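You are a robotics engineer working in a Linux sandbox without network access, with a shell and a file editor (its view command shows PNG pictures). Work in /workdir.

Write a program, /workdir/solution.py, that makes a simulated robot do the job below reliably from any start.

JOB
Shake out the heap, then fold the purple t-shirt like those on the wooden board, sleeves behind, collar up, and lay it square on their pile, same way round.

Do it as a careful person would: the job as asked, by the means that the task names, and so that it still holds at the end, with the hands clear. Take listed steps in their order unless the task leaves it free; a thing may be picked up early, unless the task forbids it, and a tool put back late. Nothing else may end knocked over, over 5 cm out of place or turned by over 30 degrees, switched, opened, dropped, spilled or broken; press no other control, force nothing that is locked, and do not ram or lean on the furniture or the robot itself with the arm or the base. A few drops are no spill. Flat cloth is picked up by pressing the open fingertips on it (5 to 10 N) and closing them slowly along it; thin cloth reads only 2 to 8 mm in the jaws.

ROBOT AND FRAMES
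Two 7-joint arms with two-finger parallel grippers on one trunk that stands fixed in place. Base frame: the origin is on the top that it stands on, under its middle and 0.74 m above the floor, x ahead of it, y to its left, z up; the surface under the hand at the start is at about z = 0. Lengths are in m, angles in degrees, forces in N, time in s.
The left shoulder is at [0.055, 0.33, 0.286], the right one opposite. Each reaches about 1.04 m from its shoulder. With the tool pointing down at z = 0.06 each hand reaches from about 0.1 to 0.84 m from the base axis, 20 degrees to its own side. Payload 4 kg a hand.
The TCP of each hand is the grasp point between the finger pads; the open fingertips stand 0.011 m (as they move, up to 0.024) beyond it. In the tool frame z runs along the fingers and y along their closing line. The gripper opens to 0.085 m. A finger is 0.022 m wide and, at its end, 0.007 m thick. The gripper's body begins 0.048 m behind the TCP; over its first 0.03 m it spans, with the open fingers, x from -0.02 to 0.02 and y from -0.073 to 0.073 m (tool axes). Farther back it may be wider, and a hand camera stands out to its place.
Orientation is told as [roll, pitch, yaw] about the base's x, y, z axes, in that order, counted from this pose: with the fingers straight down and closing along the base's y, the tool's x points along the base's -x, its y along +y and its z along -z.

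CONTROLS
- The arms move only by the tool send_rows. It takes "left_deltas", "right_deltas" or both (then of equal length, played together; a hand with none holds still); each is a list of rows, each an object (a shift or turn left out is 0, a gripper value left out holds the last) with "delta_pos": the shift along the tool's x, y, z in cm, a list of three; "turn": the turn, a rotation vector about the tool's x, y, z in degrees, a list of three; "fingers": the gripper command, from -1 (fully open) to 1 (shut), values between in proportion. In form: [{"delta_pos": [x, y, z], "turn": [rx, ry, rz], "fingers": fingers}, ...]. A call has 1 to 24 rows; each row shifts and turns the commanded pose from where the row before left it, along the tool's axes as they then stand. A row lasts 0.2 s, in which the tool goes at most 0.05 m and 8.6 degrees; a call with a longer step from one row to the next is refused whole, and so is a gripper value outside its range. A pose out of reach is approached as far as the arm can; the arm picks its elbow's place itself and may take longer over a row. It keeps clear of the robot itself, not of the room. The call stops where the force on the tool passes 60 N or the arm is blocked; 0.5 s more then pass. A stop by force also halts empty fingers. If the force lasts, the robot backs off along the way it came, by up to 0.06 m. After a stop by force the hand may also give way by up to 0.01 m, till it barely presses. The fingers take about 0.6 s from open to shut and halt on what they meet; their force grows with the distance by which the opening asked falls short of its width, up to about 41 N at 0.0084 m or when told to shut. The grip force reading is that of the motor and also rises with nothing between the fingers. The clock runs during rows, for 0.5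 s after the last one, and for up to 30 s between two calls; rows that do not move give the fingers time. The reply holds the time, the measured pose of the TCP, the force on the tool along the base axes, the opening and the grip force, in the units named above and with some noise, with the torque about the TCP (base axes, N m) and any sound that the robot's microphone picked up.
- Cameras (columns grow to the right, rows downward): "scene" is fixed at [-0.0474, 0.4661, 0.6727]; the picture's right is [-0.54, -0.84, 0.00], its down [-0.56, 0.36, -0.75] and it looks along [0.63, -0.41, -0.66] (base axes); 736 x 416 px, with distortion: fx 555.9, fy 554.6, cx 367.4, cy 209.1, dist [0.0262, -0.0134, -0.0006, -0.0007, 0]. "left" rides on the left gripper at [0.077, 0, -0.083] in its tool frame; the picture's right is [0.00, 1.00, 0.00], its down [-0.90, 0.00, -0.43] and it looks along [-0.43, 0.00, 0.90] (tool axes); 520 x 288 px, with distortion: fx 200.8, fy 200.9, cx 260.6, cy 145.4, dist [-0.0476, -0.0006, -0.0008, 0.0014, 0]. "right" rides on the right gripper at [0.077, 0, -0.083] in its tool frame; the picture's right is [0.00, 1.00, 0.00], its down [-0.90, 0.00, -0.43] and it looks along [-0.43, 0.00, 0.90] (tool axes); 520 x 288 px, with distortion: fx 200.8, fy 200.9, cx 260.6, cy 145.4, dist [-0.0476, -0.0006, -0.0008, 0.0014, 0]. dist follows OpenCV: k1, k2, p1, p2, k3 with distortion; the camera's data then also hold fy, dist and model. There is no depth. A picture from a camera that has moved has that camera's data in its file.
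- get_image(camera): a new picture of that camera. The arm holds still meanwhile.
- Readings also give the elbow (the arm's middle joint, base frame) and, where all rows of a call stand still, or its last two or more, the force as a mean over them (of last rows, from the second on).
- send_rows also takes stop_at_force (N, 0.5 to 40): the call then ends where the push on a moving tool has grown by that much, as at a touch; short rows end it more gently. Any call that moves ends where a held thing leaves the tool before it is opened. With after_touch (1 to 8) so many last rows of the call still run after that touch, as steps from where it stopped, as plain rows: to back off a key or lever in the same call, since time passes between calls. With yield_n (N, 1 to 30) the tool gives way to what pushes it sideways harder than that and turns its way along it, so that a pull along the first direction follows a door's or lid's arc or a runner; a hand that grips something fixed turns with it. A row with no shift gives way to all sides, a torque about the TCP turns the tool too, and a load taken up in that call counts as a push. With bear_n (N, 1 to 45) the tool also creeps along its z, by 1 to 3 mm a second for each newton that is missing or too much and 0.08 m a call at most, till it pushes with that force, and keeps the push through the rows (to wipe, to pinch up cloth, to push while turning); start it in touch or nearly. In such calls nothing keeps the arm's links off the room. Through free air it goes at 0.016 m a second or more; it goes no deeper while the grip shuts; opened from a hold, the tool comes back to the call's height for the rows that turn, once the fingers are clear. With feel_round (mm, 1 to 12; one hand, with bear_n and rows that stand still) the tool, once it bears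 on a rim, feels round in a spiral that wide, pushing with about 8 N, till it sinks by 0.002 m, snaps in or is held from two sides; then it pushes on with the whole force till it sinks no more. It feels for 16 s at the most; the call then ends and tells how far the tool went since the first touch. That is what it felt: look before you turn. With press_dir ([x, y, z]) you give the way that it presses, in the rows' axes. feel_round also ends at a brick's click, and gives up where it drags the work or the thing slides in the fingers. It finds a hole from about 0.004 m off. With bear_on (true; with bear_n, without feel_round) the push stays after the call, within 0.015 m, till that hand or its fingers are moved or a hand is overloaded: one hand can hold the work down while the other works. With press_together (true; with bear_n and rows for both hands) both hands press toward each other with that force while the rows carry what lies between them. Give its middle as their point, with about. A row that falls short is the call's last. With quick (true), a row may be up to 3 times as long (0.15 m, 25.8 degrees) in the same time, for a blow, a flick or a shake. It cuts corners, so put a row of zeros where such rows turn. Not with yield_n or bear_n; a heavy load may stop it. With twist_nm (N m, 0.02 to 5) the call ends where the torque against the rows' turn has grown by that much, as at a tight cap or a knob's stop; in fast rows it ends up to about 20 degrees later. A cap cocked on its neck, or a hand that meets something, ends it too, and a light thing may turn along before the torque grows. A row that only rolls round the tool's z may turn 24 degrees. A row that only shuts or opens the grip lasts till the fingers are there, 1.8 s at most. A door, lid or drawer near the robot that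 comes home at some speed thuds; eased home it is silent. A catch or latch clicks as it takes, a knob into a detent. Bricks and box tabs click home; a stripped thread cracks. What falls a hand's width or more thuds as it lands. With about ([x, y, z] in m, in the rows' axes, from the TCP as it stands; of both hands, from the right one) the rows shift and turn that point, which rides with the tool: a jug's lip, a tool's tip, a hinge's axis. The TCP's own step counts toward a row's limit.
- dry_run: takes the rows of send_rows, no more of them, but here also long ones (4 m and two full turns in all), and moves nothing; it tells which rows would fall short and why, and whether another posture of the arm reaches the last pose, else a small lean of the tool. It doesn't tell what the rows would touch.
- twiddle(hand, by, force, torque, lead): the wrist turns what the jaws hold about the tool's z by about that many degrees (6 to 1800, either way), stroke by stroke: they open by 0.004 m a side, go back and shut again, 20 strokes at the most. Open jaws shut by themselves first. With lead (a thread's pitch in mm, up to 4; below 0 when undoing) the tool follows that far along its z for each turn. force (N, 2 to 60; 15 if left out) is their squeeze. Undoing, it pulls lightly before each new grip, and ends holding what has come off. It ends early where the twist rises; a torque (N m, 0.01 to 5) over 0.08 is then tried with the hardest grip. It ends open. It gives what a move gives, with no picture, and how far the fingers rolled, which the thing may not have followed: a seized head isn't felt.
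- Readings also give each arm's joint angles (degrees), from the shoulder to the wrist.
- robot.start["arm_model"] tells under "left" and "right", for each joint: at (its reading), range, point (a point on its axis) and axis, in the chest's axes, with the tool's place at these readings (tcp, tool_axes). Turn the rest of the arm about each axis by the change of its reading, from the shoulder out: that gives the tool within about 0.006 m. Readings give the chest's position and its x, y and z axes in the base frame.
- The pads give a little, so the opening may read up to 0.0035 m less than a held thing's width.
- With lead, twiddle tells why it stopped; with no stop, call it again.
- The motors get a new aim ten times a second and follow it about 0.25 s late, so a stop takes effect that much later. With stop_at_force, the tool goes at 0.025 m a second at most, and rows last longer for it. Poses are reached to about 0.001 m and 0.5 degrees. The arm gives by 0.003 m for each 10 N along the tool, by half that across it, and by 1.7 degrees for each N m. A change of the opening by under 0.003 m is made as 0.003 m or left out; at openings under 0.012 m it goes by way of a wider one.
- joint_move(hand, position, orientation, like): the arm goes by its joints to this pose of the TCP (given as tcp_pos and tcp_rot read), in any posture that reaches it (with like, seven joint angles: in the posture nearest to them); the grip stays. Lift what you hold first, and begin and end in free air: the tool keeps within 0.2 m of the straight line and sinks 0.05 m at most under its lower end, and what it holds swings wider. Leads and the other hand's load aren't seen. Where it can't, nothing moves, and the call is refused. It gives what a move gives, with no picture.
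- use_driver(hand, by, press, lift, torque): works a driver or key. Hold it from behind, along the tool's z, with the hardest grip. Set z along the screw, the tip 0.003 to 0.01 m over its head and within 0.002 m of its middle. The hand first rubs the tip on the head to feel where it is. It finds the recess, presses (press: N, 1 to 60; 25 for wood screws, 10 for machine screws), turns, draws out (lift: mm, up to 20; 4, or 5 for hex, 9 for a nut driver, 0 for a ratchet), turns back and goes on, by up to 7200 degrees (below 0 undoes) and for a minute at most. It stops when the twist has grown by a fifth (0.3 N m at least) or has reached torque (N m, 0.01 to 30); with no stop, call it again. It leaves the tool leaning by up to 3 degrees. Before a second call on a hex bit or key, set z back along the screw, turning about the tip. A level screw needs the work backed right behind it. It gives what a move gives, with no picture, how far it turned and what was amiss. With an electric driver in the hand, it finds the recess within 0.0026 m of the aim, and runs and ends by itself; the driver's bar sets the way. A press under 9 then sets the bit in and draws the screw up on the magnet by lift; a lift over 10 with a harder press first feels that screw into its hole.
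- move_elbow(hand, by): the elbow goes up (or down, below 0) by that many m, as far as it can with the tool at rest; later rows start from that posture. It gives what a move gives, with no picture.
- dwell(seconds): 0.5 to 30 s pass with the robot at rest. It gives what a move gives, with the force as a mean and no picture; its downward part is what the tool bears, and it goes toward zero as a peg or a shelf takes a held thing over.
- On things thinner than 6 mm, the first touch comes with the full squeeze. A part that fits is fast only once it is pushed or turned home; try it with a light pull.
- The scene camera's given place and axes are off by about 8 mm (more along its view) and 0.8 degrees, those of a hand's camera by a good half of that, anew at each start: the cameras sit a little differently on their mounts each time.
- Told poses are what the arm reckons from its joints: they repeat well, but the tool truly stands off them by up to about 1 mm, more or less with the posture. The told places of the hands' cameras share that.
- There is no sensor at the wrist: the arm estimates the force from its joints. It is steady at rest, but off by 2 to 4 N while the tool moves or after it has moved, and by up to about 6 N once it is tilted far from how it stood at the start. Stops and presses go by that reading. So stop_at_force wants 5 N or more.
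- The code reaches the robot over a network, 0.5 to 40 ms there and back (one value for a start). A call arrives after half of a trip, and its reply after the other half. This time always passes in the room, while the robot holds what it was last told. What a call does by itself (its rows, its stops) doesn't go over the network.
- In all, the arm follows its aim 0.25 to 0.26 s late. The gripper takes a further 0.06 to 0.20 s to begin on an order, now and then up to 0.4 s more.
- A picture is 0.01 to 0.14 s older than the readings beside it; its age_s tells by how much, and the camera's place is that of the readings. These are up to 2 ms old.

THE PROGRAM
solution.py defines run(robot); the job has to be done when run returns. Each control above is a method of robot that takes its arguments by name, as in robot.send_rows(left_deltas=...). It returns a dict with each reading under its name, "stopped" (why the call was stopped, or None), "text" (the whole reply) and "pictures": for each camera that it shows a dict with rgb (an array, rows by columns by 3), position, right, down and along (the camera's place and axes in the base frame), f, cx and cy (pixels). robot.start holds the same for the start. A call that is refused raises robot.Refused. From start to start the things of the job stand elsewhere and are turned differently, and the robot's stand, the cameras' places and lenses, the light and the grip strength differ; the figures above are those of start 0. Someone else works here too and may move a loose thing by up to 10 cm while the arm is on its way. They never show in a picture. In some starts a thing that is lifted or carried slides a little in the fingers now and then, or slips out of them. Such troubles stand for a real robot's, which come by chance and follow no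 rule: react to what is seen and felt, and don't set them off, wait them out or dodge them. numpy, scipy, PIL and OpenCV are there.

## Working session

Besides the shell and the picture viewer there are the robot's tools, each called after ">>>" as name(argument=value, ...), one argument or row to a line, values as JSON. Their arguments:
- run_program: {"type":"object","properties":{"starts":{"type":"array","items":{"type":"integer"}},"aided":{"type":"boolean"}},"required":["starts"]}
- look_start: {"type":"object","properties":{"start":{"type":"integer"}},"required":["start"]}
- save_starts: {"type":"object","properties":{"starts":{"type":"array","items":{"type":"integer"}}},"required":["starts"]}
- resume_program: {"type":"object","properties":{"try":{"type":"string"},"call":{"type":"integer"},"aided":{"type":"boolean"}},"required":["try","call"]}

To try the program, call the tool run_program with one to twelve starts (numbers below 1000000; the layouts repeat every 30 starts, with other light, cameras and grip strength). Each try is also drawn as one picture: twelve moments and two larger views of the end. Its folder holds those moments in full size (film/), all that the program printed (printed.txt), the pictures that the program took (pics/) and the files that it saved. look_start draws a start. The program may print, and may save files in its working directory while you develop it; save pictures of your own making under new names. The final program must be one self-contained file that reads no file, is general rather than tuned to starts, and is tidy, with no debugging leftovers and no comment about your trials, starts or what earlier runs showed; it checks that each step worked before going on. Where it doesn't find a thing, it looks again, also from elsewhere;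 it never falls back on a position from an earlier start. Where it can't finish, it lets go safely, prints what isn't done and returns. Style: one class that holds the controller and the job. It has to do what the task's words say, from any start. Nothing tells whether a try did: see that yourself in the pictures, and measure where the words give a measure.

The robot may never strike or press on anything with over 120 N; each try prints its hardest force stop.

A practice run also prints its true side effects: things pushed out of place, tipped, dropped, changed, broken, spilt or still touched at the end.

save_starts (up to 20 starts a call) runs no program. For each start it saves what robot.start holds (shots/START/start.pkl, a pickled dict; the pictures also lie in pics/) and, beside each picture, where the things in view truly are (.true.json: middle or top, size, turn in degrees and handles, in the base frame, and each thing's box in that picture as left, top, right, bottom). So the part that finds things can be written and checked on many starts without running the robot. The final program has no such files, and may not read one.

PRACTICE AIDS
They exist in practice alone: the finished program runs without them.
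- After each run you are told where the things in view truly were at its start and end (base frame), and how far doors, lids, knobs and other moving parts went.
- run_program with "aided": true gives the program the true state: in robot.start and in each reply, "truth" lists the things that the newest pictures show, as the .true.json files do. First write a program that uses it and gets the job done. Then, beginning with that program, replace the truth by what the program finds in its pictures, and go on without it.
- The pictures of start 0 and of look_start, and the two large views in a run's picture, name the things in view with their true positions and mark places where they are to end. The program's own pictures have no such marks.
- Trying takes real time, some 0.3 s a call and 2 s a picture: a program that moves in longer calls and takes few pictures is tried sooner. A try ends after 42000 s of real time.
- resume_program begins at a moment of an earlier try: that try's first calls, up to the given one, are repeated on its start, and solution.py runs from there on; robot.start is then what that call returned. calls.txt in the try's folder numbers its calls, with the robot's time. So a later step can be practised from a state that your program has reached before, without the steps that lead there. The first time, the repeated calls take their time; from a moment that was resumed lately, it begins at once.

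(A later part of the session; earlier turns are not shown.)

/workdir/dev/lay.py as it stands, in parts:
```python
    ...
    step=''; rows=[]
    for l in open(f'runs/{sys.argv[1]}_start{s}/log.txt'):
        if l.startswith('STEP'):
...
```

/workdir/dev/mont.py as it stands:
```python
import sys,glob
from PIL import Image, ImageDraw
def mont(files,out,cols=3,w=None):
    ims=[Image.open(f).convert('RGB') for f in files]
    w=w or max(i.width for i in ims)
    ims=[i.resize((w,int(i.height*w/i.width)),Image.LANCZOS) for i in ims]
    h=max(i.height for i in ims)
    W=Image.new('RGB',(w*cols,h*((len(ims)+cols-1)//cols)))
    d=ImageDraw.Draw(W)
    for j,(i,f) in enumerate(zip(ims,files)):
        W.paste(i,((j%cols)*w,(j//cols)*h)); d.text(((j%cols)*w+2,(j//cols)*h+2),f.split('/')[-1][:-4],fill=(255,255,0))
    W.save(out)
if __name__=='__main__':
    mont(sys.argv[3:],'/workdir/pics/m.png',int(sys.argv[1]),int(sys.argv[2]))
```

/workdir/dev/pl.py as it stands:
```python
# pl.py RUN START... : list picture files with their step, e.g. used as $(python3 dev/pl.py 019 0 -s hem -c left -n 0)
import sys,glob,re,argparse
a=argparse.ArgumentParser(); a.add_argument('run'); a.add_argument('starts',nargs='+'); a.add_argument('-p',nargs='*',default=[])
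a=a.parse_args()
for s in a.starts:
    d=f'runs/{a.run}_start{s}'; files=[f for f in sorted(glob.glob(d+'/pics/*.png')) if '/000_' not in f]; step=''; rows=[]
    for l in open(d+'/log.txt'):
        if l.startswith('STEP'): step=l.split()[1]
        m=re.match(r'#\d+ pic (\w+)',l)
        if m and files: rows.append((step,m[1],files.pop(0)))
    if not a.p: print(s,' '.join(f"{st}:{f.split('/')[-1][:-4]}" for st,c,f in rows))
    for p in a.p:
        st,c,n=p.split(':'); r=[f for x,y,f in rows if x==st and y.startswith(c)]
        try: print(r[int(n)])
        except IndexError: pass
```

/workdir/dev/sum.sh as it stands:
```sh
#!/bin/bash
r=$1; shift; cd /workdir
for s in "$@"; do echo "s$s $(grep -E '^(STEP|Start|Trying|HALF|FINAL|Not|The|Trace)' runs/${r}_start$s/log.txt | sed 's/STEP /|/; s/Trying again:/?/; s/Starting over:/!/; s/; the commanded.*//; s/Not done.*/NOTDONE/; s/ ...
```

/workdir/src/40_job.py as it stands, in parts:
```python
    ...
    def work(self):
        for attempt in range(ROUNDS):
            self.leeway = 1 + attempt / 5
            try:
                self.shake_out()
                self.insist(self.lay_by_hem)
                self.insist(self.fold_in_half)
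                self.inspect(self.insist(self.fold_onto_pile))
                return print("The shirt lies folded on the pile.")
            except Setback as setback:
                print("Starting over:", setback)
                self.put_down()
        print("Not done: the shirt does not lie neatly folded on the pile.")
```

View /workdir/pics/t.png

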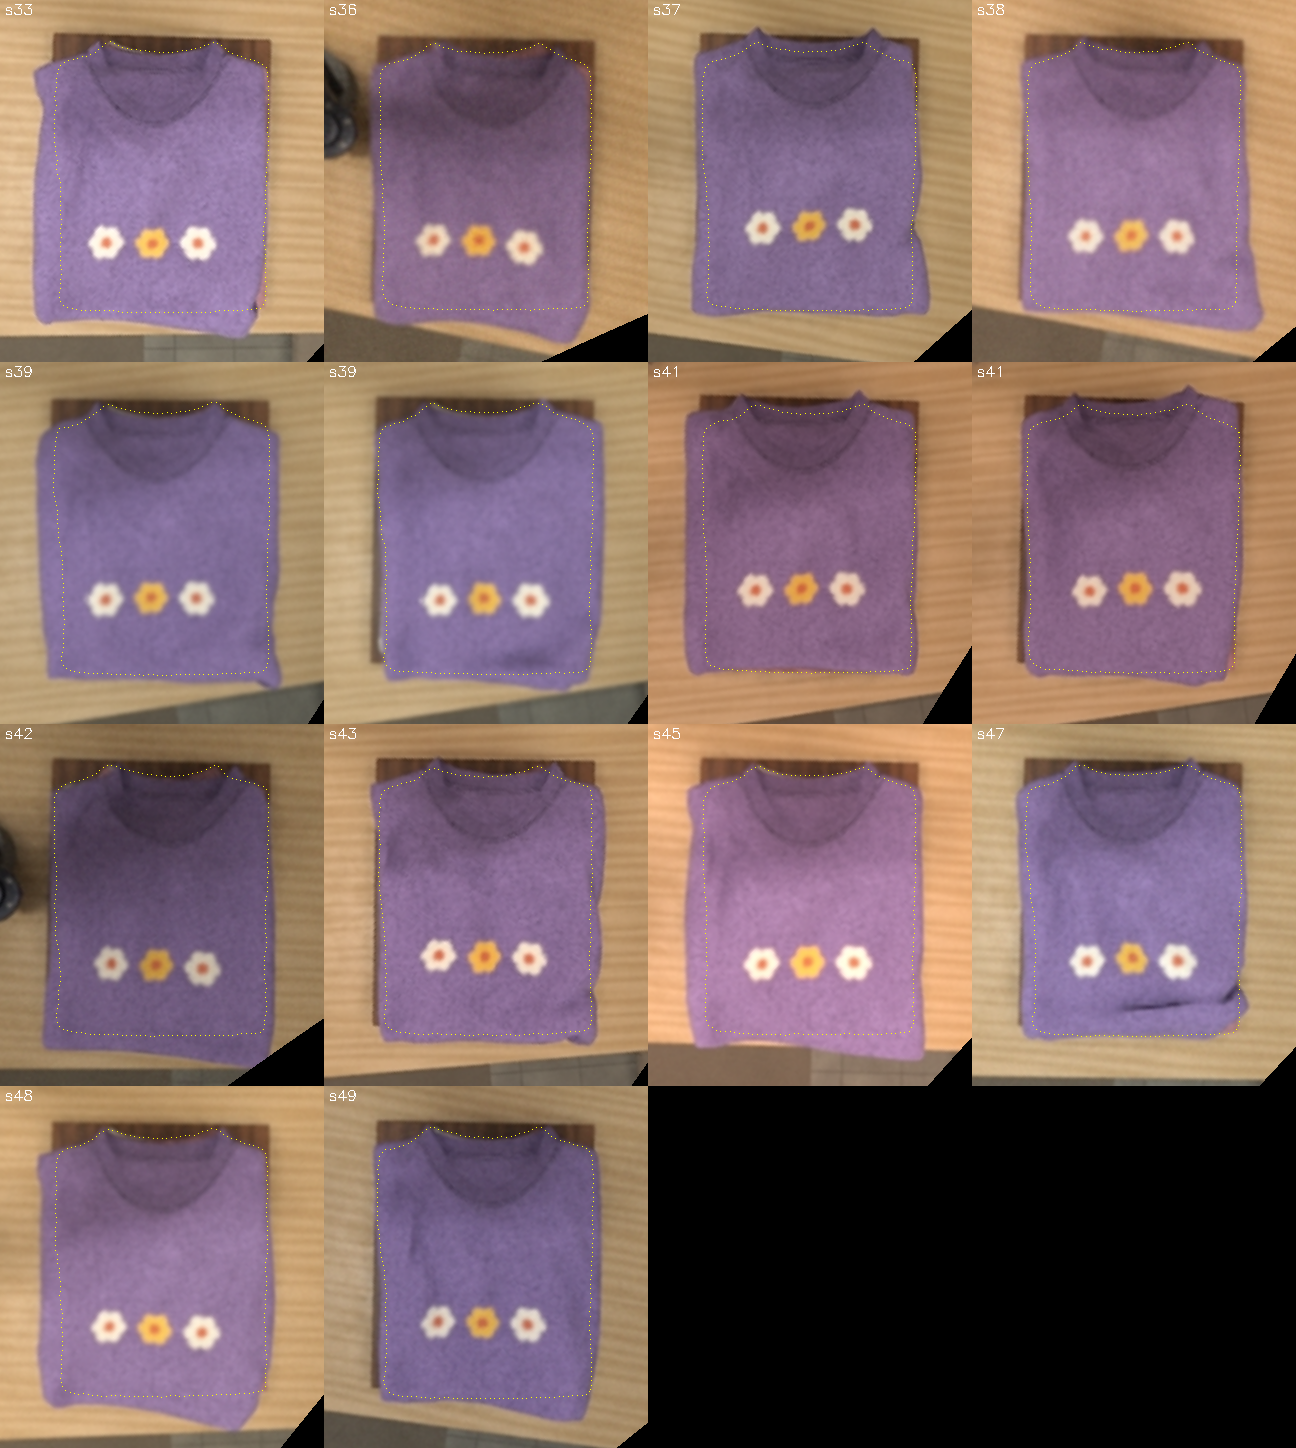

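```bash
cd /workdir; dev/sum.sh 023 33 36 37 38 39 41 42 43 45 47 48 49 | sed 's/HALF \[[^]]*\]//g; s/FINAL \[[^]]*\]//g'; LIM=.027 python3 dev/gap.py 023 33 36 37 38 39 41 42 43 45 47 48 49 | head -30; cat dev/see.py
```

```text
s33 |tip |diag |ab |hem |turn FINAL taut |carry  |look  ! the shirt does not lie neatly on the pile |down |tip |fetch |down |diag |ab |hem |turn ? a pinch caught no cloth |turn ? a pinch caught no cloth |turn ! a pinch caught no cloth |down NOTDONE 
s36 |tip |diag |ab |hem |turn FINAL slack |carry  |look  ! the shirt does not lie neatly on the pile |down |tip |fetch |down |diag ! the shirt is not on the table in the corner |down |tip |diag ! the shirt is not on the table in the corner |down |tip |diag |ab ? no far end of the shirt trails on the table |ab NOTDONE 
s37 |tip |diag |ab |hem |turn FINAL slack |carry  |look  ! the shirt does not lie neatly on the pile |down |tip |fetch |down |diag ! the shirt is not on the table in the corner |down |tip |diag |ab |hem |turn ! the shirt's front is not on top |down NOTDONE 
s38 |tip |diag |ab |hem |turn FINAL slack |carry  |look  ! the shirt does not lie neatly on the pile |down |tip |fetch |down |diag ! the shirt is not on the table in the corner |down |tip |diag |ab |tip |diag |ab |hem |turn ! the shirt's front is not on top |down NOTDONE 
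s39 |tip |diag |ab |hem |turn FINAL taut |carry  |look  ! the shirt does not lie neatly on the pile |down |tip |fetch |down |diag |ab |hem |turn FINAL slack |carry  |look  DONE 
s41 |tip |diag |ab |hem |turn FINAL taut |carry  |look  ! the shirt does not lie neatly on the pile |down |tip |fetch |down ? the shirt is not where it was seen |tip |diag |ab |hem |turn FINAL slack |carry  |look  DONE 
s42 |tip |diag |ab |hem |turn FINAL slack |carry  |look  ! the shirt does not lie neatly on the pile |down |tip |fetch |down |diag |ab ? no far end of the shirt trails on the table |ab ? no far end of the shirt trails on the table |ab |tip |diag |ab ? no far end of the shirt trails on the table |ab ? no far end of the shirt trails on the table |ab |tip |diag |ab ? no far end of the shirt trails on the table |ab ? no far end of the shirt trails on the table |ab ! the hem does not lie open |down NOTDONE 
s43 |tip |diag |ab |hem |turn FINAL slack |carry  |look  ! the shirt does not lie neatly on the pile |down |tip |fetch |down |diag |ab ? no far end of the shirt trails on the table |ab ? no far end of the shirt trails on the table |ab |tip |diag |ab |hem ? the hem does not lie open |hem ? the hem does not lie open |hem ! the hem does not lie open |down NOTDONE 
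s45 |tip |diag |ab |hem |turn FINAL taut |carry  |look  ! the shirt does not lie neatly on the pile |down |tip |fetch |down |diag |ab ? no far end of the shirt trails on the table |ab ? no far end of the shirt trails on the table |ab |tip |diag |ab ? no far end of the shirt trails on the table |ab ? no far end of the shirt trails on the table |ab |tip |diag |ab ! the hem does not lie open |down NOTDONE 
s47 |tip |diag |ab |hem |turn FINAL slack |carry  |look  ! the shirt does not lie neatly on the pile |down |tip |fetch |down |diag |ab |tip |diag |ab ? no far end of the shirt trails on the table |ab ? no far end of the shirt trails on the table |ab |tip |diag |ab ? no far end of the shirt trails on the table |ab ? no far end of the shirt trails on the table |ab ! the hem does not lie open |down NOTDONE 
s48 |tip |diag |ab |hem |turn FINAL taut |carry  |look  ! the shirt does not lie neatly on the pile |down |tip |fetch |down |diag ! the shirt is not on the table in the corner |down |tip |diag |ab |hem |turn ! the shirt's front is not on top |down NOTDONE 
s49 |tip |diag |ab |hem |turn FINAL slack |carry  |look  ! the shirt does not lie neatly on the pile |down |tip |fetch |down |diag ? a pinch caught no cloth |diag |ab ? no far end of the shirt trails on the table |ab ? no far end of the shirt trails on the table |ab |tip |diag |ab ? no far end of the shirt trails on the table |ab ? no far end of the shirt trails on the table |ab |tip |diag |ab ? no far end of the shirt trails on the table |ab ? no far end of the shirt trails on the table |ab ! the hem does not lie open |down NOTDONE 
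s33 hem #50 left lwall 0.011 ball 9 z 0.68 [70, -22, -11, 95, 73, 77, 33] 
s33 turn #72 right post 0.022 ball 15 z 0.14 [-85, -59, -108, 129, -51, 97, -156] 
s33 fetch #106 left lwall 0.026 ball 9 z 0.64 [59, -33, -49, 88, -34, 101, -80] 
s33 fetch #112 left lwall 0.018 ball 9 z 0.51 [54, -58, -4, 97, -67, 76, -46] 
s33 ab #154 left lwall 0.024 ball 16 z 0.18 [31, 28, -8, 110, 15, 33, 41] 
s33 ab #156 left lwall 0.026 ball 16 z 0.18 [31, 28, -8, 110, 14, 33, 41] 
s33 hem #173 left lwall 0.019 ball 18 z 0.22 [-87, -52, -105, 119, -32, 51, -80] 
s33 hem #175 left lwall 0.019 ball 18 z 0.22 [-87, -52, -105, 119, -32, 51, -80] 
s33 hem #176 left lwall 0.022 ball 18 z 0.29 [-82, -46, -96, 114, -24, 61, -83] 
s36 hem #48 right rwall 0.025 ball 8 z 0.63 [17, 34, -14, 134, 8, 20, 137] 
s36 carry #83 right post 0.023 ball 19 z 0.89 [2, -35, -76, 34, 4, 53, -106] 
s36 carry #94 right post 0.020 ball 16 z 0.23 [14, -48, -87, 123, -39, 54, -123] 
s37 hem #48 right rwall 0.022 ball 8 z 0.63 [16, 34, -15, 135, 13, 17, 125] 
s37 hem #56 right post 0.022 ball 16 z 0.17 [-42, -49, -88, 130, -58, 59, 43] 
s37 turn #64 left lwall 0.026 ball 17 z 0.13 [20, 45, 0, 97, 16, 35, 100] 
s37 hem #185 right rwall 0.019 ball 8 z 0.63 [16, 35, -17, 134, 10, 25, 149] 
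s38 turn #69 right post 0.027 ball 16 z 0.10 [49, 52, 11, 129, -55, 57, 86] 
s38 turn #71 right post 0.027 ball 16 z 0.10 [49, 52, 11, 129, -55, 57, 86] 
s38 turn #72 right post 0.016 ball 14 z 0.11 [53, 39, 11, 130, -50, 63, 75] 
s39 turn #69 right post 0.026 ball 16 z 0.10 [41, 51, -1, 129, -50, 49, 85] 
s39 turn #71 right post 0.026 ball 16 z 0.10 [41, 51, -1, 129, -50, 49, 85] 
s39 turn #72 right post 0.018 ball 14 z 0.11 [44, 39, -1, 130, -46, 57, 74] 
s39 hem #165 left lwall 0.018 ball 9 z 0.62 [20, 37, -17, 133, -2, 28, 148] 
s39 turn #189 right post 0.017 ball 14 z 0.11 [32, 38, -21, 129, -35, 48, 63] 
s41 ab #36 left lwall 0.025 ball 16 z 0.18 [7, 31, -12, 104, 10, 38, 68] 
s41 ab #38 left lwall 0.027 ball 16 z 0.18 [7, 31, -12, 104, 10, 39, 68] 
s41 hem #48 left lwall 0.015 ball 9 z 0.60 [-8, 40, -25, 130, 16, 34, -33] 
s41 carry #82 left post 0.027 ball 14 z 0.83 [21, -44, 9, 69, -77, 99, -63] 
s41 hem #177 right post 0.023 ball 11 z 0.48 [-42, -53, -82, 130, -62, 64, -125] 
s41 hem #179 right post 0.023 ball 11 z 0.48 [-42, -53, -82, 130, -62, 64, -125] 
# see.py png[+png]... : draw outline + features (calibrated, fused) -> pics/t.png
import sys,os; sys.path.insert(0,'/workdir/dev')
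from top import *
import glob,pickle,types
src=''.join(open(f).read() for f in sorted(glob.glob('/workdir/src/[0-8]*.py'))); exec(src,g); globals().update(g)
WALLS={0:(.495,.585),7:(.495,.585),11:(.495,.585),18:(.495,.585),1:(.495,.685),6:(.495,.685),12:(.495,.685),5:(.545,.635),10:(.545,.535),15:(.545,.535),14:(.545,.485)}
for k in (2,3,4,13): WALLS[k]=(.545,.435)
for k in (8,9,16,17,19): WALLS[k]=(.495,.485)
_J={}
def job(f):
    n=int([x for x in f.split('/') if 'start' in x or x.isdigit()][0].split('start')[-1]); d=os.path.dirname(f)
    if d not in _J:
        c=_J[d]=ShirtFolder.__new__(ShirtFolder); c.to_table=np.eye(3); pics={h:load(f'{d}/000_{h}.png',np.eye(3)) for h in HANDS}
        c.robot=types.SimpleNamespace(start={'pictures':pics}); c.reading={h+'_grip_width':.085 for h in HANDS}
        def pose(h):
            p=pics[h]; R=frame(p['along'],-p['down'])@frame(CAMERA_ALONG,CAMERA_UP).T; return p['position']-R@CAMERA_PLACE,R
        c.pose=pose; c.mount_errors={h:c.mount_error(h) for h in HANDS}; c.free={h:c.free_pixels(h) for h in HANDS}
        if n%30 in WALLS: c.walls=np.array(WALLS[n%30])
        else: c.walls=c.find_corner()[1]
        c.to_table=T
    return _J[d]
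def pic(f,w=.085):
    c=job(f); h='left' if 'left' in f else 'right'; c.reading[h+'_grip_width']=w
    return c.picture(h,{'pictures':{h:load(f,np.eye(3))}})
if __name__=='__main__':
    kw=dict(x=(-.15,.56),y=(-.2,.6),res=.002); kw.update(eval('dict(%s)'%os.environ.get('K',''))); n=int(os.environ.get('C',4)); ims=[]
    fs=sys.argv[1:]; k=int(os.environ.get('F',1)); w=float(os.environ.get('W',.085))
    for i in range(0,len(fs),k):
        f=fs[i]; c=job(f); ps=[pic(x,w) for x in fs[i:i+k]]; im=top(ps[0],**kw)
        s=c.shape(ps) if 'z' not in kw else c.shape(ps,purple,kw['z'],PILE_SIDE)
        px=lambda q:(int((q[0]-kw['x'][0])/kw['res']),int((kw['y'][1]-q[1])/kw['res']))
        txt=f.split('/')[-3][4:].replace('start','s')+' '+f.split('/')[-1][:-4]
        if s:
            for q,ok in zip(s.line[::3],s.plain[::3]): cv2.circle(im,px(q),0,(0,255,0) if ok else (255,0,0))
            for q,o in c.find_hem(s) or []: cv2.line(im,px(q),px(q+o*.03),(255,0,0),2)
            r=c.find_print(s,X)
            if r: cv2.line(im,px(r[0]-.15*r[1]),px(r[0]+.24*r[1]),(255,255,0)); txt+=' a%.1f'%azimuth(r[1])
        if '/000_' not in f and os.path.exists(os.path.dirname(f)+'/../log.txt'):
            files=[x for x in sorted(glob.glob(os.path.dirname(f)+'/*.png')) if '/000_' not in x]; ls=[l for l in open(os.path.dirname(f)+'/../log.txt') if ' pic ' in l]
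            l=ls[files.index(f)]
            if 'own' in l:
                for j,q in enumerate(eval(l[l.index('[['):l.index(']]')+2])): cv2.circle(im,px(q),3,(255,255,0) if j<2 else (0,255,255),-1 if q[2]<.03 else 1)
        cv2.putText(im,txt,(30,im.shape[0]-6),0,.45,(255,255,255)); ims.append(im)
    ims+=[ims[0]*0]*(-len(ims)%min(n,len(ims)))
    Image.fromarray(np.vstack([np.hstack(ims[i:i+n]) for i in range(0,len(ims),n)])).save('/workdir/pics/t.png')
```

```bash
cd /workdir; for s in 36 42 45; do python3 dev/pl.py 023 $s | sed 's/.*fetch:/fetch:/'; done; grep -n -A60 "STEP fetch" runs/023_start42/log.txt | grep -E "STEP|pic|TAKE" | cut -c1-220
```

```text
fetch:130_scene down:138_left down:139_right down:141_right down:143_right down:149_scene down:151_scene diag:153_left tip:161_left tip:162_right tip:164_right tip:166_right tip:172_scene tip:174_scene diag:176_left tip:184_left tip:185_right tip:187_right tip:189_right tip:195_scene tip:197_scene diag:199_left diag:201_left diag:206_scene diag:208_scene ab:211_left ab:213_left ab:215_left ab:221_scene ab:223_scene ab:226_left
fetch:130_scene down:138_left down:139_right down:141_right down:143_right down:149_scene down:151_scene diag:153_left diag:155_left diag:161_scene diag:163_scene ab:166_left ab:168_left ab:170_left tip:175_scene tip:177_scene diag:179_left diag:181_left diag:186_scene diag:188_scene ab:191_left ab:193_left ab:195_left tip:200_scene tip:202_scene diag:204_left diag:206_left diag:211_scene diag:213_scene ab:216_left ab:218_left ab:220_left
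fetch:132_scene down:140_left down:141_right down:143_right down:145_right down:151_scene down:153_scene diag:155_left diag:157_left diag:163_scene diag:165_scene ab:168_left ab:170_left ab:172_left tip:177_scene tip:179_scene diag:181_left diag:183_left diag:188_scene diag:190_scene ab:193_left ab:195_left ab:197_left tip:202_scene tip:204_scene diag:206_left diag:208_left diag:213_scene diag:215_scene ab:218_left ab:220_left ab:225_scene ab:227_scene ab:230_left
156:STEP fetch
159-TAKE {'left': ([-0.224, -0.145, 0.047], 0)}
168-#111 pic scene own [[-0.244, 0.043, 0.442], [-0.191, -0.041, 0.294], [-0.28, -0.098, 0.264], [-0.273, -0.011, 0.427]] neck [-0.231 -0.025  0.395] open 0.08
169-STEP down
178-#118 pic left own [[0.311, 0.161, 0.002], [0.22, 0.218, 0.002], [0.186, 0.301, 0.003], [0.325, 0.204, 0.001]] neck [0.235 0.239 0.019] open 0.17
179-#119 pic right own [[0.311, 0.161, 0.002], [0.22, 0.218, 0.002], [0.186, 0.301, 0.003], [0.325, 0.204, 0.001]] neck [0.235 0.239 0.019] open 0.17
182-#121 pic right own [[0.311, 0.161, 0.002], [0.22, 0.218, 0.002], [0.186, 0.301, 0.003], [0.325, 0.204, 0.001]] neck [0.235 0.239 0.019] open 0.17
183-TAKE {'right': ([0.135, 0.23, 0.0], 167)}
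186-#123 pic right own [[0.311, 0.161, 0.002], [0.22, 0.218, 0.002], [0.186, 0.301, 0.003], [0.325, 0.204, 0.001]] neck [0.235 0.239 0.019] open 0.17
192-#128 pic scene own [[0.182, 0.366, 0.139], [0.17, 0.416, 0.295], [0.086, 0.361, 0.758], [0.116, 0.307, 0.343]] neck [0.089 0.291 0.725] open 0.06
194-#130 pic scene own [[0.272, 0.297, 0.014], [0.445, 0.245, 0.004], [0.368, 0.2, 0.457], [0.359, 0.152, 0.045]] neck [0.342 0.185 0.422] open 0.1
195-STEP diag
198-#132 pic left own [[0.272, 0.297, 0.014], [0.445, 0.245, 0.004], [0.369, 0.201, 0.457], [0.359, 0.151, 0.045]] neck [0.342 0.185 0.422] open 0.1
199-TAKE {'left': ([0.289, 0.286, 0.0], 148)}
202-#134 pic left own [[0.272, 0.297, 0.014], [0.445, 0.245, 0.004], [0.369, 0.202, 0.457], [0.36, 0.152, 0.045]] neck [0.342 0.186 0.421] open 0.1
208-#139 pic scene own [[-0.124, 0.374, 0.626], [0.006, 0.33, 0.529], [0.229, -0.01, 0.547], [0.001, 0.245, 0.463]] neck [ 0.222 -0.031  0.502] open 0.21
210-#141 pic scene own [[0.364, 0.52, 0.169], [0.416, 0.415, 0.031], [0.369, 0.122, 0.25], [0.332, 0.34, 0.018]] neck [0.344 0.08  0.22 ] open 0.17
212-STEP ab
215-#144 pic left own [[0.373, 0.57, 0.004], [0.428, 0.408, 0.002], [0.366, 0.12, 0.25], [0.333, 0.339, 0.016]] neck [0.339 0.081 0.222] open 0.19
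```

```bash
cd /workdir; cat > dev/tk.py <<'E'
# tk.py RUN S.. : for each single-hand take: step, place, and the nearest own corner (H0,H1,A,B,N) with distance
import sys,re,numpy as np
for s in sys.argv[2:]:
    out=[]; own=None; step=''
    for l in open(f'runs/{sys.argv[1]}_start{s}/log.txt'):
        if l.startswith('STEP'): step=l.split()[1]
        if l.startswith('Starting'): out.append('!')
        if ' own ' in l:
            own=np.array(eval(l[l.index('[['):l.index(']]')+2])+[[float(x) for x in l[l.index('neck [')+6:l.rindex(']')].split()]])
        if l.startswith('TAKE'):
            d=eval(l[5:])
            if len(d)==1:
                (h,(p,r)),=d.items(); g=np.linalg.norm(own-p,axis=1); i=g.argmin()
                out.append('%s(%.2f,%.2f)%s%.0f'%(step[:3] if h=='left' else 'TIP',p[0],p[1],['H0-','H1-','A-','B-','N-'][i],g[i]*100))
            else: out.append(step)
    print('s'+s,' '.join(out))
E
python3 dev/tk.py 023 33 36 37 38 39 41 42 43 45 47 48 49; python3 dev/tk.py 022 $(ls -d runs/022_* | sed 's/.*start//')
```

```text
s33 TIP(0.27,0.21)A-2 dia(0.22,0.30)H0-2 ab(0.22,0.18)B-2 hem turn carry ! fet(-0.18,-0.43)A-20 TIP(0.16,0.23)A-1 dia(0.18,0.30)H0-2 ab(0.23,0.20)B-2 hem turn turn turn !
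s36 TIP(0.14,0.45)A-3 dia(0.24,0.28)H0-2 ab(0.18,0.30)B-2 hem turn carry ! fet(-0.24,-0.19)A-15 TIP(0.12,0.27)H1-3 ! TIP(0.07,0.19)B-9 ! TIP(0.07,0.33)H1-6 dia(0.26,0.14)N-11 ab(0.34,0.34)N-15
s37 TIP(0.15,0.36)A-2 dia(0.23,0.30)H0-1 ab(0.21,0.32)B-2 hem turn carry ! fet(-0.20,-0.30)A-13 TIP(0.10,0.24)H1-2 ! TIP(0.08,0.27)B-3 dia(0.20,0.33)H1-2 ab(0.21,0.33)A-3 hem !
s38 TIP(0.18,0.19)A-3 dia(0.24,0.29)H0-2 ab(0.21,0.21)B-2 hem turn carry ! fet(-0.23,-0.38)A-12 TIP(0.16,0.23)A-3 ! TIP(0.10,0.24)B-2 dia(0.28,0.30)A-1 ab(0.12,0.28)H1-3 dia(0.10,0.24)H1-2 ab(0.19,0.26)A-2 hem !
s39 TIP(0.23,0.23)A-3 dia(0.24,0.29)H0-1 ab(0.21,0.21)B-2 hem turn carry ! fet(-0.19,-0.37)A-18 TIP(0.17,0.19)A-1 dia(0.18,0.29)H0-2 ab(0.21,0.20)B-2 hem turn carry
s41 TIP(0.13,0.28)A-2 dia(0.18,0.30)H0-2 ab(0.20,0.32)B-1 hem turn carry ! fet(-0.16,-0.25)A-15 TIP(0.11,0.18)A-2 TIP(0.12,0.18)A-2 dia(0.23,0.27)H0-2 ab(0.25,0.31)B-1 hem turn carry
s42 TIP(0.20,0.39)A-3 dia(0.20,0.33)H0-2 ab(0.19,0.31)B-1 hem turn carry ! fet(-0.22,-0.14)A-16 TIP(0.14,0.23)H1-9 dia(0.29,0.29)H0-2 dia(0.23,0.26)H0-2 dia(0.22,0.28)H0-3 !
s43 TIP(0.33,0.22)A-2 dia(0.20,0.30)H0-3 ab(0.23,0.18)B-1 hem turn carry ! fet(-0.15,-0.43)A-17 TIP(0.15,0.16)H1-1 dia(0.10,0.25)B-8 dia(0.17,0.31)N-8 ab(0.28,0.17)A-11 !
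s45 TIP(0.28,0.29)A-3 dia(0.22,0.27)H0-2 ab(0.21,0.29)B-2 hem turn carry ! fet(-0.20,-0.30)A-17 TIP(0.10,0.23)H1-6 dia(0.23,0.20)H0-3 dia(0.19,0.27)H0-2 dia(0.16,0.27)H0-2 ab(0.28,0.24)H1-2 !
s47 TIP(0.17,0.28)A-2 dia(0.27,0.35)H0-1 ab(0.20,0.23)B-2 hem turn carry ! fet(-0.19,-0.40)A-17 TIP(0.15,0.18)A-2 dia(0.29,0.31)H0-2 ab(0.29,0.25)H1-8 dia(0.33,0.34)B-1 dia(0.23,0.31)H0-2 !
s48 TIP(0.25,0.33)A-2 dia(0.23,0.30)H0-2 ab(0.20,0.32)B-1 hem turn carry ! fet(-0.20,-0.24)A-14 TIP(0.13,0.25)A-7 ! TIP(0.09,0.29)B-2 dia(0.21,0.26)H1-2 ab(0.21,0.33)A-2 hem !
s49 TIP(0.18,0.31)A-2 dia(0.24,0.29)H0-2 ab(0.20,0.23)B-1 hem turn carry ! fet(-0.23,-0.42)A-17 TIP(0.18,0.20)A-3 dia(0.27,0.14)B-1 dia(0.28,0.12)B-1 dia(0.28,0.17)B-1 dia(0.27,0.17)B-1 !
s0 TIP(0.25,0.33)A-2 dia(0.22,0.30)H0-1 ab(0.22,0.31)B-1 hem turn carry
s1 TIP(0.24,0.43)A-2 dia(0.23,0.28)H0-1 ab(0.19,0.32)B-1 hem turn carry
s10 TIP(0.31,0.34)A-2 dia(0.24,0.30)H0-3 ab(0.23,0.29)B-2 hem turn carry
s14 TIP(0.21,0.29)A-2 dia(0.25,0.29)H0-2 ab(0.20,0.20)B-2 hem turn !
s16 TIP(0.25,0.24)A-2 dia(0.22,0.29)H0-1 ab(0.20,0.23)B-1 hem turn carry
s2 TIP(0.29,0.17)A-2 dia(0.20,0.29)H0-3 ab(0.22,0.17)B-1 hem turn carry
s3 TIP(0.26,0.21)A-3 dia(0.22,0.32)H0-2 ab(0.19,0.16)B-2 hem turn !
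s4 TIP(0.22,0.15)A-3 dia(0.22,0.29)H0-3 ab(0.25,0.20)B-1 hem turn carry
s5 TIP(0.26,0.35)A-2 dia(0.27,0.33)H0-4 ab(0.18,0.30)B-2 hem turn carry
s6 TIP(0.14,0.44)A-3 dia(0.24,0.29)H0-2 ab(0.21,0.32)B-2 hem turn carry !
s8 TIP(0.18,0.19)A-3 dia(0.23,0.27)H0-2 ab(0.20,0.23)B-1 hem hem !
s9 TIP(0.23,0.23)A-3 dia(0.23,0.32)H0-3 ab(0.23,0.23)B-1 hem hem turn carry
```

```bash
cd /workdir; python3 dev/mont.py 4 440 $(python3 dev/pl.py 023 36 38 48 49 47 -p down:right:2 down:scene:0 down:scene:1 diag:left:2); grep -A22 "STEP down" runs/023_start38/log.txt | sed -n 12,30p | cut -c1-250;  grep -B8 -m1 "pinch caught" runs/023_start33/log.txt | cut -c1-330
```

```text
  plan flaw 0.33 cost 14 tries 2 in 0.6s 
#105 t209.7 rt3802 send l[-0.335  0.004  0.467] q[111, -12, -32, 87, -16, 90, 60] Fz-0.4 w0.0853 r[-0.086 -0.239  0.489] q[77, -19, -37, 91, -26, 79, 52] Fz2.2 w0.0853  
TAKE {'left': ([-0.234, -0.381, 0.047], 0)}
  plan flaw 0.11 cost 36 tries 2 in 1.8s 
#106 t214.7 rt3822 send l[-0.238 -0.38   0.101] q[142, 62, -9, 45, 22, 77, 74] Fz-1.2 w0.0505 r[-0.094 -0.243  0.531] q[81, -20, -35, 86, -25, 79, 62] Fz1.9 w0.0853  
#107 t216.7 rt3882 send l[-0.238 -0.381  0.08 ] q[141, 62, -9, 47, 22, 74, 73] Fz0.0 w0.0505 stopped in row 4 (left hand): the force on the tool changed by as much as was asked; the commanded pose now lies on the row's line, as far along as the tool 
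  ctrl off left [-0. -4. -1. -2. -0.  6.  2.]
FELT [-0.233 -0.382  0.055]
#108 t219.5 rt3969 send l[-0.238 -0.383  0.084] q[141, 63, -10, 46, 23, 75, 74] Fz3.4 w0.008  
#109 t223.1 rt4077 send l[-0.251 -0.365  0.58 ] q[134, 18, -17, 55, 20, 62, 85] Fz-2.2 w0.0067 r[-0.05  -0.224  0.424] q[80, -17, -34, 99, -24, 79, 64] Fz0.7 w0.0853  
#110 t226.6 rt4156 send l[-0.259 -0.024  0.736] q[128, -15, -15, 52, 1, 95, 110] Fz-3.0 w0.0067 r[-0.054 -0.226  0.43 ] q[80, -17, -35, 98, -23, 79, 63] Fz1.2 w0.0853  
#111 pic scene own [[-0.204, -0.026, 0.46], [-0.181, -0.131, 0.314], [-0.266, -0.101, 0.275], [-0.294, -0.031, 0.44]] neck [-0.235 -0.032  0.437] open 0.09
STEP down
#112 t228.4 rt4196 send r[-0.054 -0.226  0.43 ] q[80, -17, -35, 98, -23, 79, 63] Fz1.1 w0.03  
  plan flaw 0.26 cost 61 tries 6 in 3.0s 
#113 t235.5 rt4365 send l[0.087 0.019 0.857] q[97, -6, -17, 38, 38, 87, 124] Fz-2.4 w0.0065 r[-0.053 -0.222  0.435] q[81, -18, -35, 98, -21, 78, 67] Fz0.7 w0.03  
#114 t239.5 rt4458 send l[0.098 0.294 0.668] q[57, -21, 6, 66, 8, 93, 141] Fz-4.0 w0.006 r[-0.046 -0.221  0.418] q[82, -17, -33, 100, -23, 79, 68] Fz1.9 w0.03  
#115 t243.5 rt4557 send l[0.392 0.148 0.143] q[51, 45, -20, 74, 27, 62, 147] Fz-1.2 w0.006 r[-0.036 -0.219  0.404] q[81, -16, -34, 102, -22, 79, 67] Fz1.4 w0.03  
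#116 t244.8 rt4592 send l[0.392 0.148 0.143] q[51, 45, -20, 74, 27, 62, 147] Fz-1.9 w0.0248  
#181 pic left own [[0.105, 0.348, 0.026], [0.08, -0.095, 0.002], [0.499, -0.103, 0.004], [0.499, 0.392, 0.001]] neck [0.413 0.153 0.002] open 0.63
CLOSE left [0.002 0.   ]
#182 pic right own [[0.105, 0.348, 0.026], [0.08, -0.095, 0.002], [0.499, -0.103, 0.004], [0.499, 0.392, 0.001]] neck [0.413 0.153 0.002] open 0.63
CLOSE right [-0.006  0.009]
#183 t391.3 rt6901 send l[0.323 0.355 0.058] q[-108, -57, -126, 89, -37, 53, 120] Fz2.9 w0.05 r[ 0.347 -0.038  0.048] q[51, 38, 29, 133, -14, 42, -147] Fz1.7 w0.05  
#184 t394.2 rt6961 send l[0.325 0.354 0.032] q[-109, -59, -127, 89, -39, 51, 120] Fz-0.1 w0.0 r[ 0.339 -0.029  0.028] q[52, 42, 27, 132, -16, 40, -148] Fz16.8 w0.0035  
#185 t396.6 rt7008 send l[0.325 0.354 0.031] q[-109, -59, -127, 89, -39, 51, 120] Fz0.0 w0.0248 r[ 0.339 -0.028  0.028] q[52, 42, 27, 132, -17, 39, -148] Fz16.8 w0.0257  
#186 t397.8 rt7023 send l[0.324 0.353 0.102] q[-107, -53, -123, 87, -34, 59, 118] Fz0.4 w0.0248 r[ 0.34  -0.029  0.093] q[58, 31, 34, 131, -10, 51, -152] Fz-0.1 w0.0251  
Trying again: a pinch caught no cloth
```

View /workdir/pics/m.png

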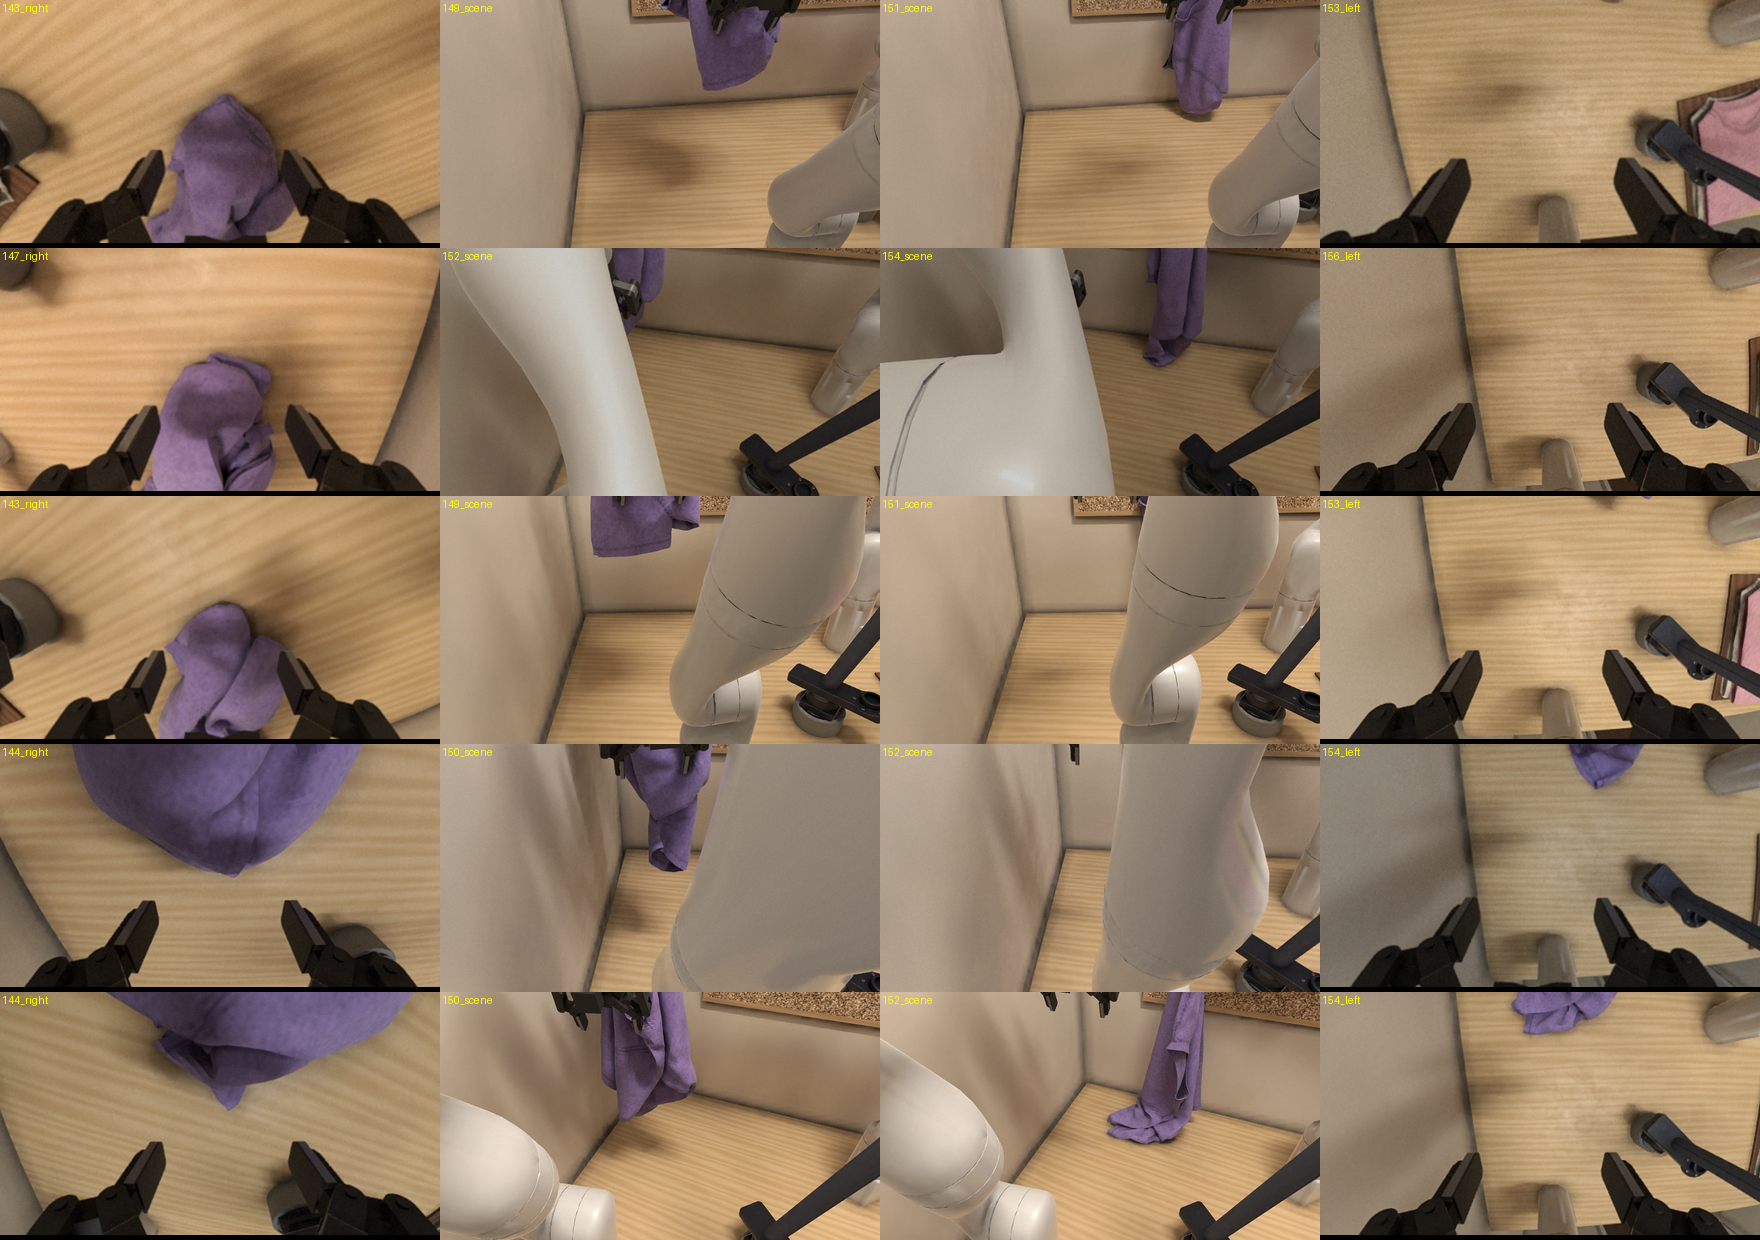

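```bash
cd /workdir; C=4 python3 dev/see.py $(python3 dev/pl.py 023 37 38 48 43 -p ab:left:2 ab:left:-1 hem:left:2 turn:left:-1); cat dev/pin.py; for st in tip diag ab hem turn carry; do python3 dev/pin.py 023 $st 33 36 37 38 39 41 42 43 45 47 48 49 | cut -c1-150 | head -18 > /tmp/pin_$st; done; cat /tmp/pin_turn /tmp/pin_carry
```

```text
# pin.py RUN STEP S... : ridge azimuth goal/actual, lean and jaw width at the pinches of a step
import sys; sys.path.insert(0,'/workdir/dev')
from gap import *
for s in sys.argv[3:]:
    step=''; goal=None
    for l in open(f'runs/{sys.argv[1]}_start{s}/log.txt'):
        if l.startswith('STEP'): step=l.split()[1]
        if l.startswith('TAKE') and step==sys.argv[2]: goal=eval(l[5:])
        ms=list(re.finditer(r' ([lr])\[([^\]]*)\] q(\[[^\]]*\]) Fz(\S+) w(\S+)',l))
        if goal and ms and all(float(m[2].split()[2])<.036 for m in ms if {'l':'left','r':'right'}[m[1]] in goal):
            out='s%-3s'%s
            for m in ms:
                h={'l':'left','r':'right'}[m[1]]
                if h not in goal: continue
                q=eval(m[3]); R=c.forward(h,np.array([q],float))[1][0]; a=azimuth(R[:,1])+90
                out+=' | %s (%.2f,%.2f) goal %4d off %+3d lean %2d q7 %4d F %5s w %s'%(m[1],*goal[h][0][:2],goal[h][1]%180,(a-goal[h][1]+90)%180-90,np.degrees(np.arccos(-R[2,2])),q[6],m[4],m[5])
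            print(out); goal=None
s33  | l (0.31,0.36) goal   92 off  -1 lean  5 q7   87 F   4.8 w 0.0051 | r (0.32,-0.07) goal   92 off  +0 lean 35 q7 -106 F  10.9 w 0.0049
s33  | l (0.33,0.35) goal   93 off  +0 lean 14 q7  120 F  -0.1 w 0.0 | r (0.35,-0.05) goal   93 off  -4 lean 29 q7 -148 F  16.8 w 0.0035
s33  | l (0.33,0.35) goal   91 off  +1 lean  6 q7  138 F   1.2 w 0.0 | r (0.34,-0.06) goal   91 off  -1 lean 33 q7    7 F  18.0 w 0.0067
s33  | l (0.33,0.36) goal   90 off  +1 lean  5 q7  145 F   0.3 w 0.0 | r (0.33,-0.07) goal   90 off  -2 lean 37 q7    5 F  16.9 w 0.0084
s36  | l (0.28,0.53) goal   90 off  +0 lean  1 q7  114 F   4.6 w 0.0064 | r (0.28,0.12) goal   90 off  +0 lean  5 q7  -32 F   5.2 w 0.0044
s37  | l (0.26,0.53) goal   91 off  +1 lean  9 q7  100 F   6.7 w 0.0044 | r (0.27,0.14) goal   91 off  +0 lean  8 q7  -29 F   5.9 w 0.0036
s38  | l (0.26,0.39) goal   92 off  +0 lean  5 q7   82 F   2.5 w 0.0047 | r (0.27,-0.03) goal   92 off  +0 lean 31 q7   21 F   8.8 w 0.0053
s39  | l (0.28,0.39) goal   91 off  +0 lean  1 q7  100 F   4.9 w 0.0044 | r (0.28,-0.03) goal   91 off  +0 lean 31 q7   14 F  10.1 w 0.0064
s39  | l (0.25,0.45) goal   93 off  +0 lean 15 q7   99 F  14.3 w 0.006 | r (0.27,0.02) goal   93 off  +0 lean 18 q7    3 F   0.0 w 0.0039
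s41  | l (0.26,0.53) goal   93 off  +1 lean 10 q7   86 F   4.2 w 0.004 | r (0.28,0.13) goal   93 off  +0 lean 10 q7  -20 F   6.0 w 0.0043
s41  | l (0.28,0.51) goal   91 off  +0 lean  5 q7  101 F   9.5 w 0.0053 | r (0.29,0.09) goal   91 off  +0 lean 13 q7   -7 F   5.4 w 0.005
s42  | l (0.27,0.52) goal   90 off  +0 lean  0 q7  111 F   3.7 w 0.0048 | r (0.28,0.10) goal   90 off  +0 lean 10 q7  -25 F   5.1 w 0.0038
s43  | l (0.32,0.33) goal   90 off  +0 lean  2 q7   86 F   2.8 w 0.004 | r (0.32,-0.10) goal   90 off  -2 lean 42 q7 -112 F   4.3 w 0.0036
s45  | l (0.33,0.43) goal   92 off  -1 lean  1 q7  102 F   3.5 w 0.0034 | r (0.34,0.02) goal   92 off  +0 lean 19 q7  -16 F   3.8 w 0.0042
s47  | l (0.29,0.40) goal   92 off  +0 lean  5 q7  108 F   8.3 w 0.0044 | r (0.30,-0.03) goal   92 off  +0 lean 30 q7   11 F   6.8 w 0.0048
s48  | l (0.27,0.52) goal   91 off  +0 lean  7 q7  110 F   5.3 w 0.004 | r (0.28,0.12) goal   91 off  +0 lean  8 q7  -24 F   3.4 w 0.0035
s49  | l (0.28,0.41) goal   91 off  +1 lean  4 q7   98 F   4.3 w 0.004 | r (0.29,-0.02) goal   91 off  +0 lean 25 q7 -114 F   8.9 w 0.0032
s33  | l (0.12,0.28) goal    1 off  -1 lean  0 q7   10 F  10.6 w 0.0084 | r (0.35,0.29) goal    1 off  +0 lean  9 q7   98 F   9.8 w 0.0084
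s36  | l (0.10,0.45) goal    0 off  +0 lean  3 q7   28 F  12.1 w 0.0108 | r (0.32,0.45) goal    0 off  +0 lean  3 q7  -75 F   6.2 w 0.0075
s37  | l (0.10,0.43) goal  179 off  -1 lean  0 q7   49 F  10.2 w 0.0088 | r (0.32,0.42) goal  179 off  +0 lean  9 q7  109 F   5.8 w 0.0092
s38  | l (0.09,0.33) goal    0 off  +1 lean  6 q7   12 F   8.5 w 0.0095 | r (0.32,0.33) goal    0 off  +0 lean 13 q7  123 F   9.8 w 0.0067
s39  | l (0.09,0.34) goal  179 off  +0 lean  5 q7   26 F  12.0 w 0.0129 | r (0.31,0.33) goal  179 off  -2 lean 10 q7  100 F   8.8 w 0.0071
s39  | l (0.08,0.34) goal    1 off  +0 lean  7 q7   28 F  21.2 w 0.0085 | r (0.30,0.35) goal    1 off  +0 lean 13 q7  107 F   2.2 w 0.0071
s41  | l (0.10,0.43) goal    1 off  +0 lean  1 q7   26 F  10.7 w 0.0092 | r (0.33,0.44) goal    1 off  +0 lean  8 q7  108 F   6.4 w 0.0076
s41  | l (0.10,0.44) goal    0 off  +0 lean  0 q7   39 F  15.0 w 0.0079 | r (0.32,0.44) goal    0 off  +1 lean 10 q7  104 F   6.7 w 0.0076
s42  | l (0.10,0.45) goal  179 off  +0 lean  0 q7   32 F  10.2 w 0.0093 | r (0.32,0.44) goal  179 off  +0 lean  2 q7  -73 F   5.0 w 0.008
s43  | l (0.12,0.28) goal  179 off  +0 lean  1 q7   17 F  12.7 w 0.0079 | r (0.34,0.28) goal  179 off  +0 lean 15 q7  123 F   4.6 w 0.0097
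s45  | l (0.12,0.38) goal    1 off  +0 lean  1 q7   24 F  10.3 w 0.0072 | r (0.35,0.39) goal    1 off  +1 lean  9 q7   98 F   4.0 w 0.0072
s47  | l (0.09,0.34) goal    0 off  -1 lean  5 q7   32 F  13.6 w 0.0075 | r (0.31,0.34) goal    0 off  -2 lean 11 q7  102 F   5.2 w 0.0071
s48  | l (0.10,0.44) goal    1 off  +0 lean  0 q7   41 F  10.9 w 0.0075 | r (0.32,0.44) goal    1 off  +0 lean 10 q7  110 F   5.6 w 0.0067
s49  | l (0.08,0.33) goal  178 off  +0 lean  7 q7   14 F   8.8 w 0.0076 | r (0.31,0.32) goal  178 off  -1 lean  9 q7   97 F   7.2 w 0.0187
```

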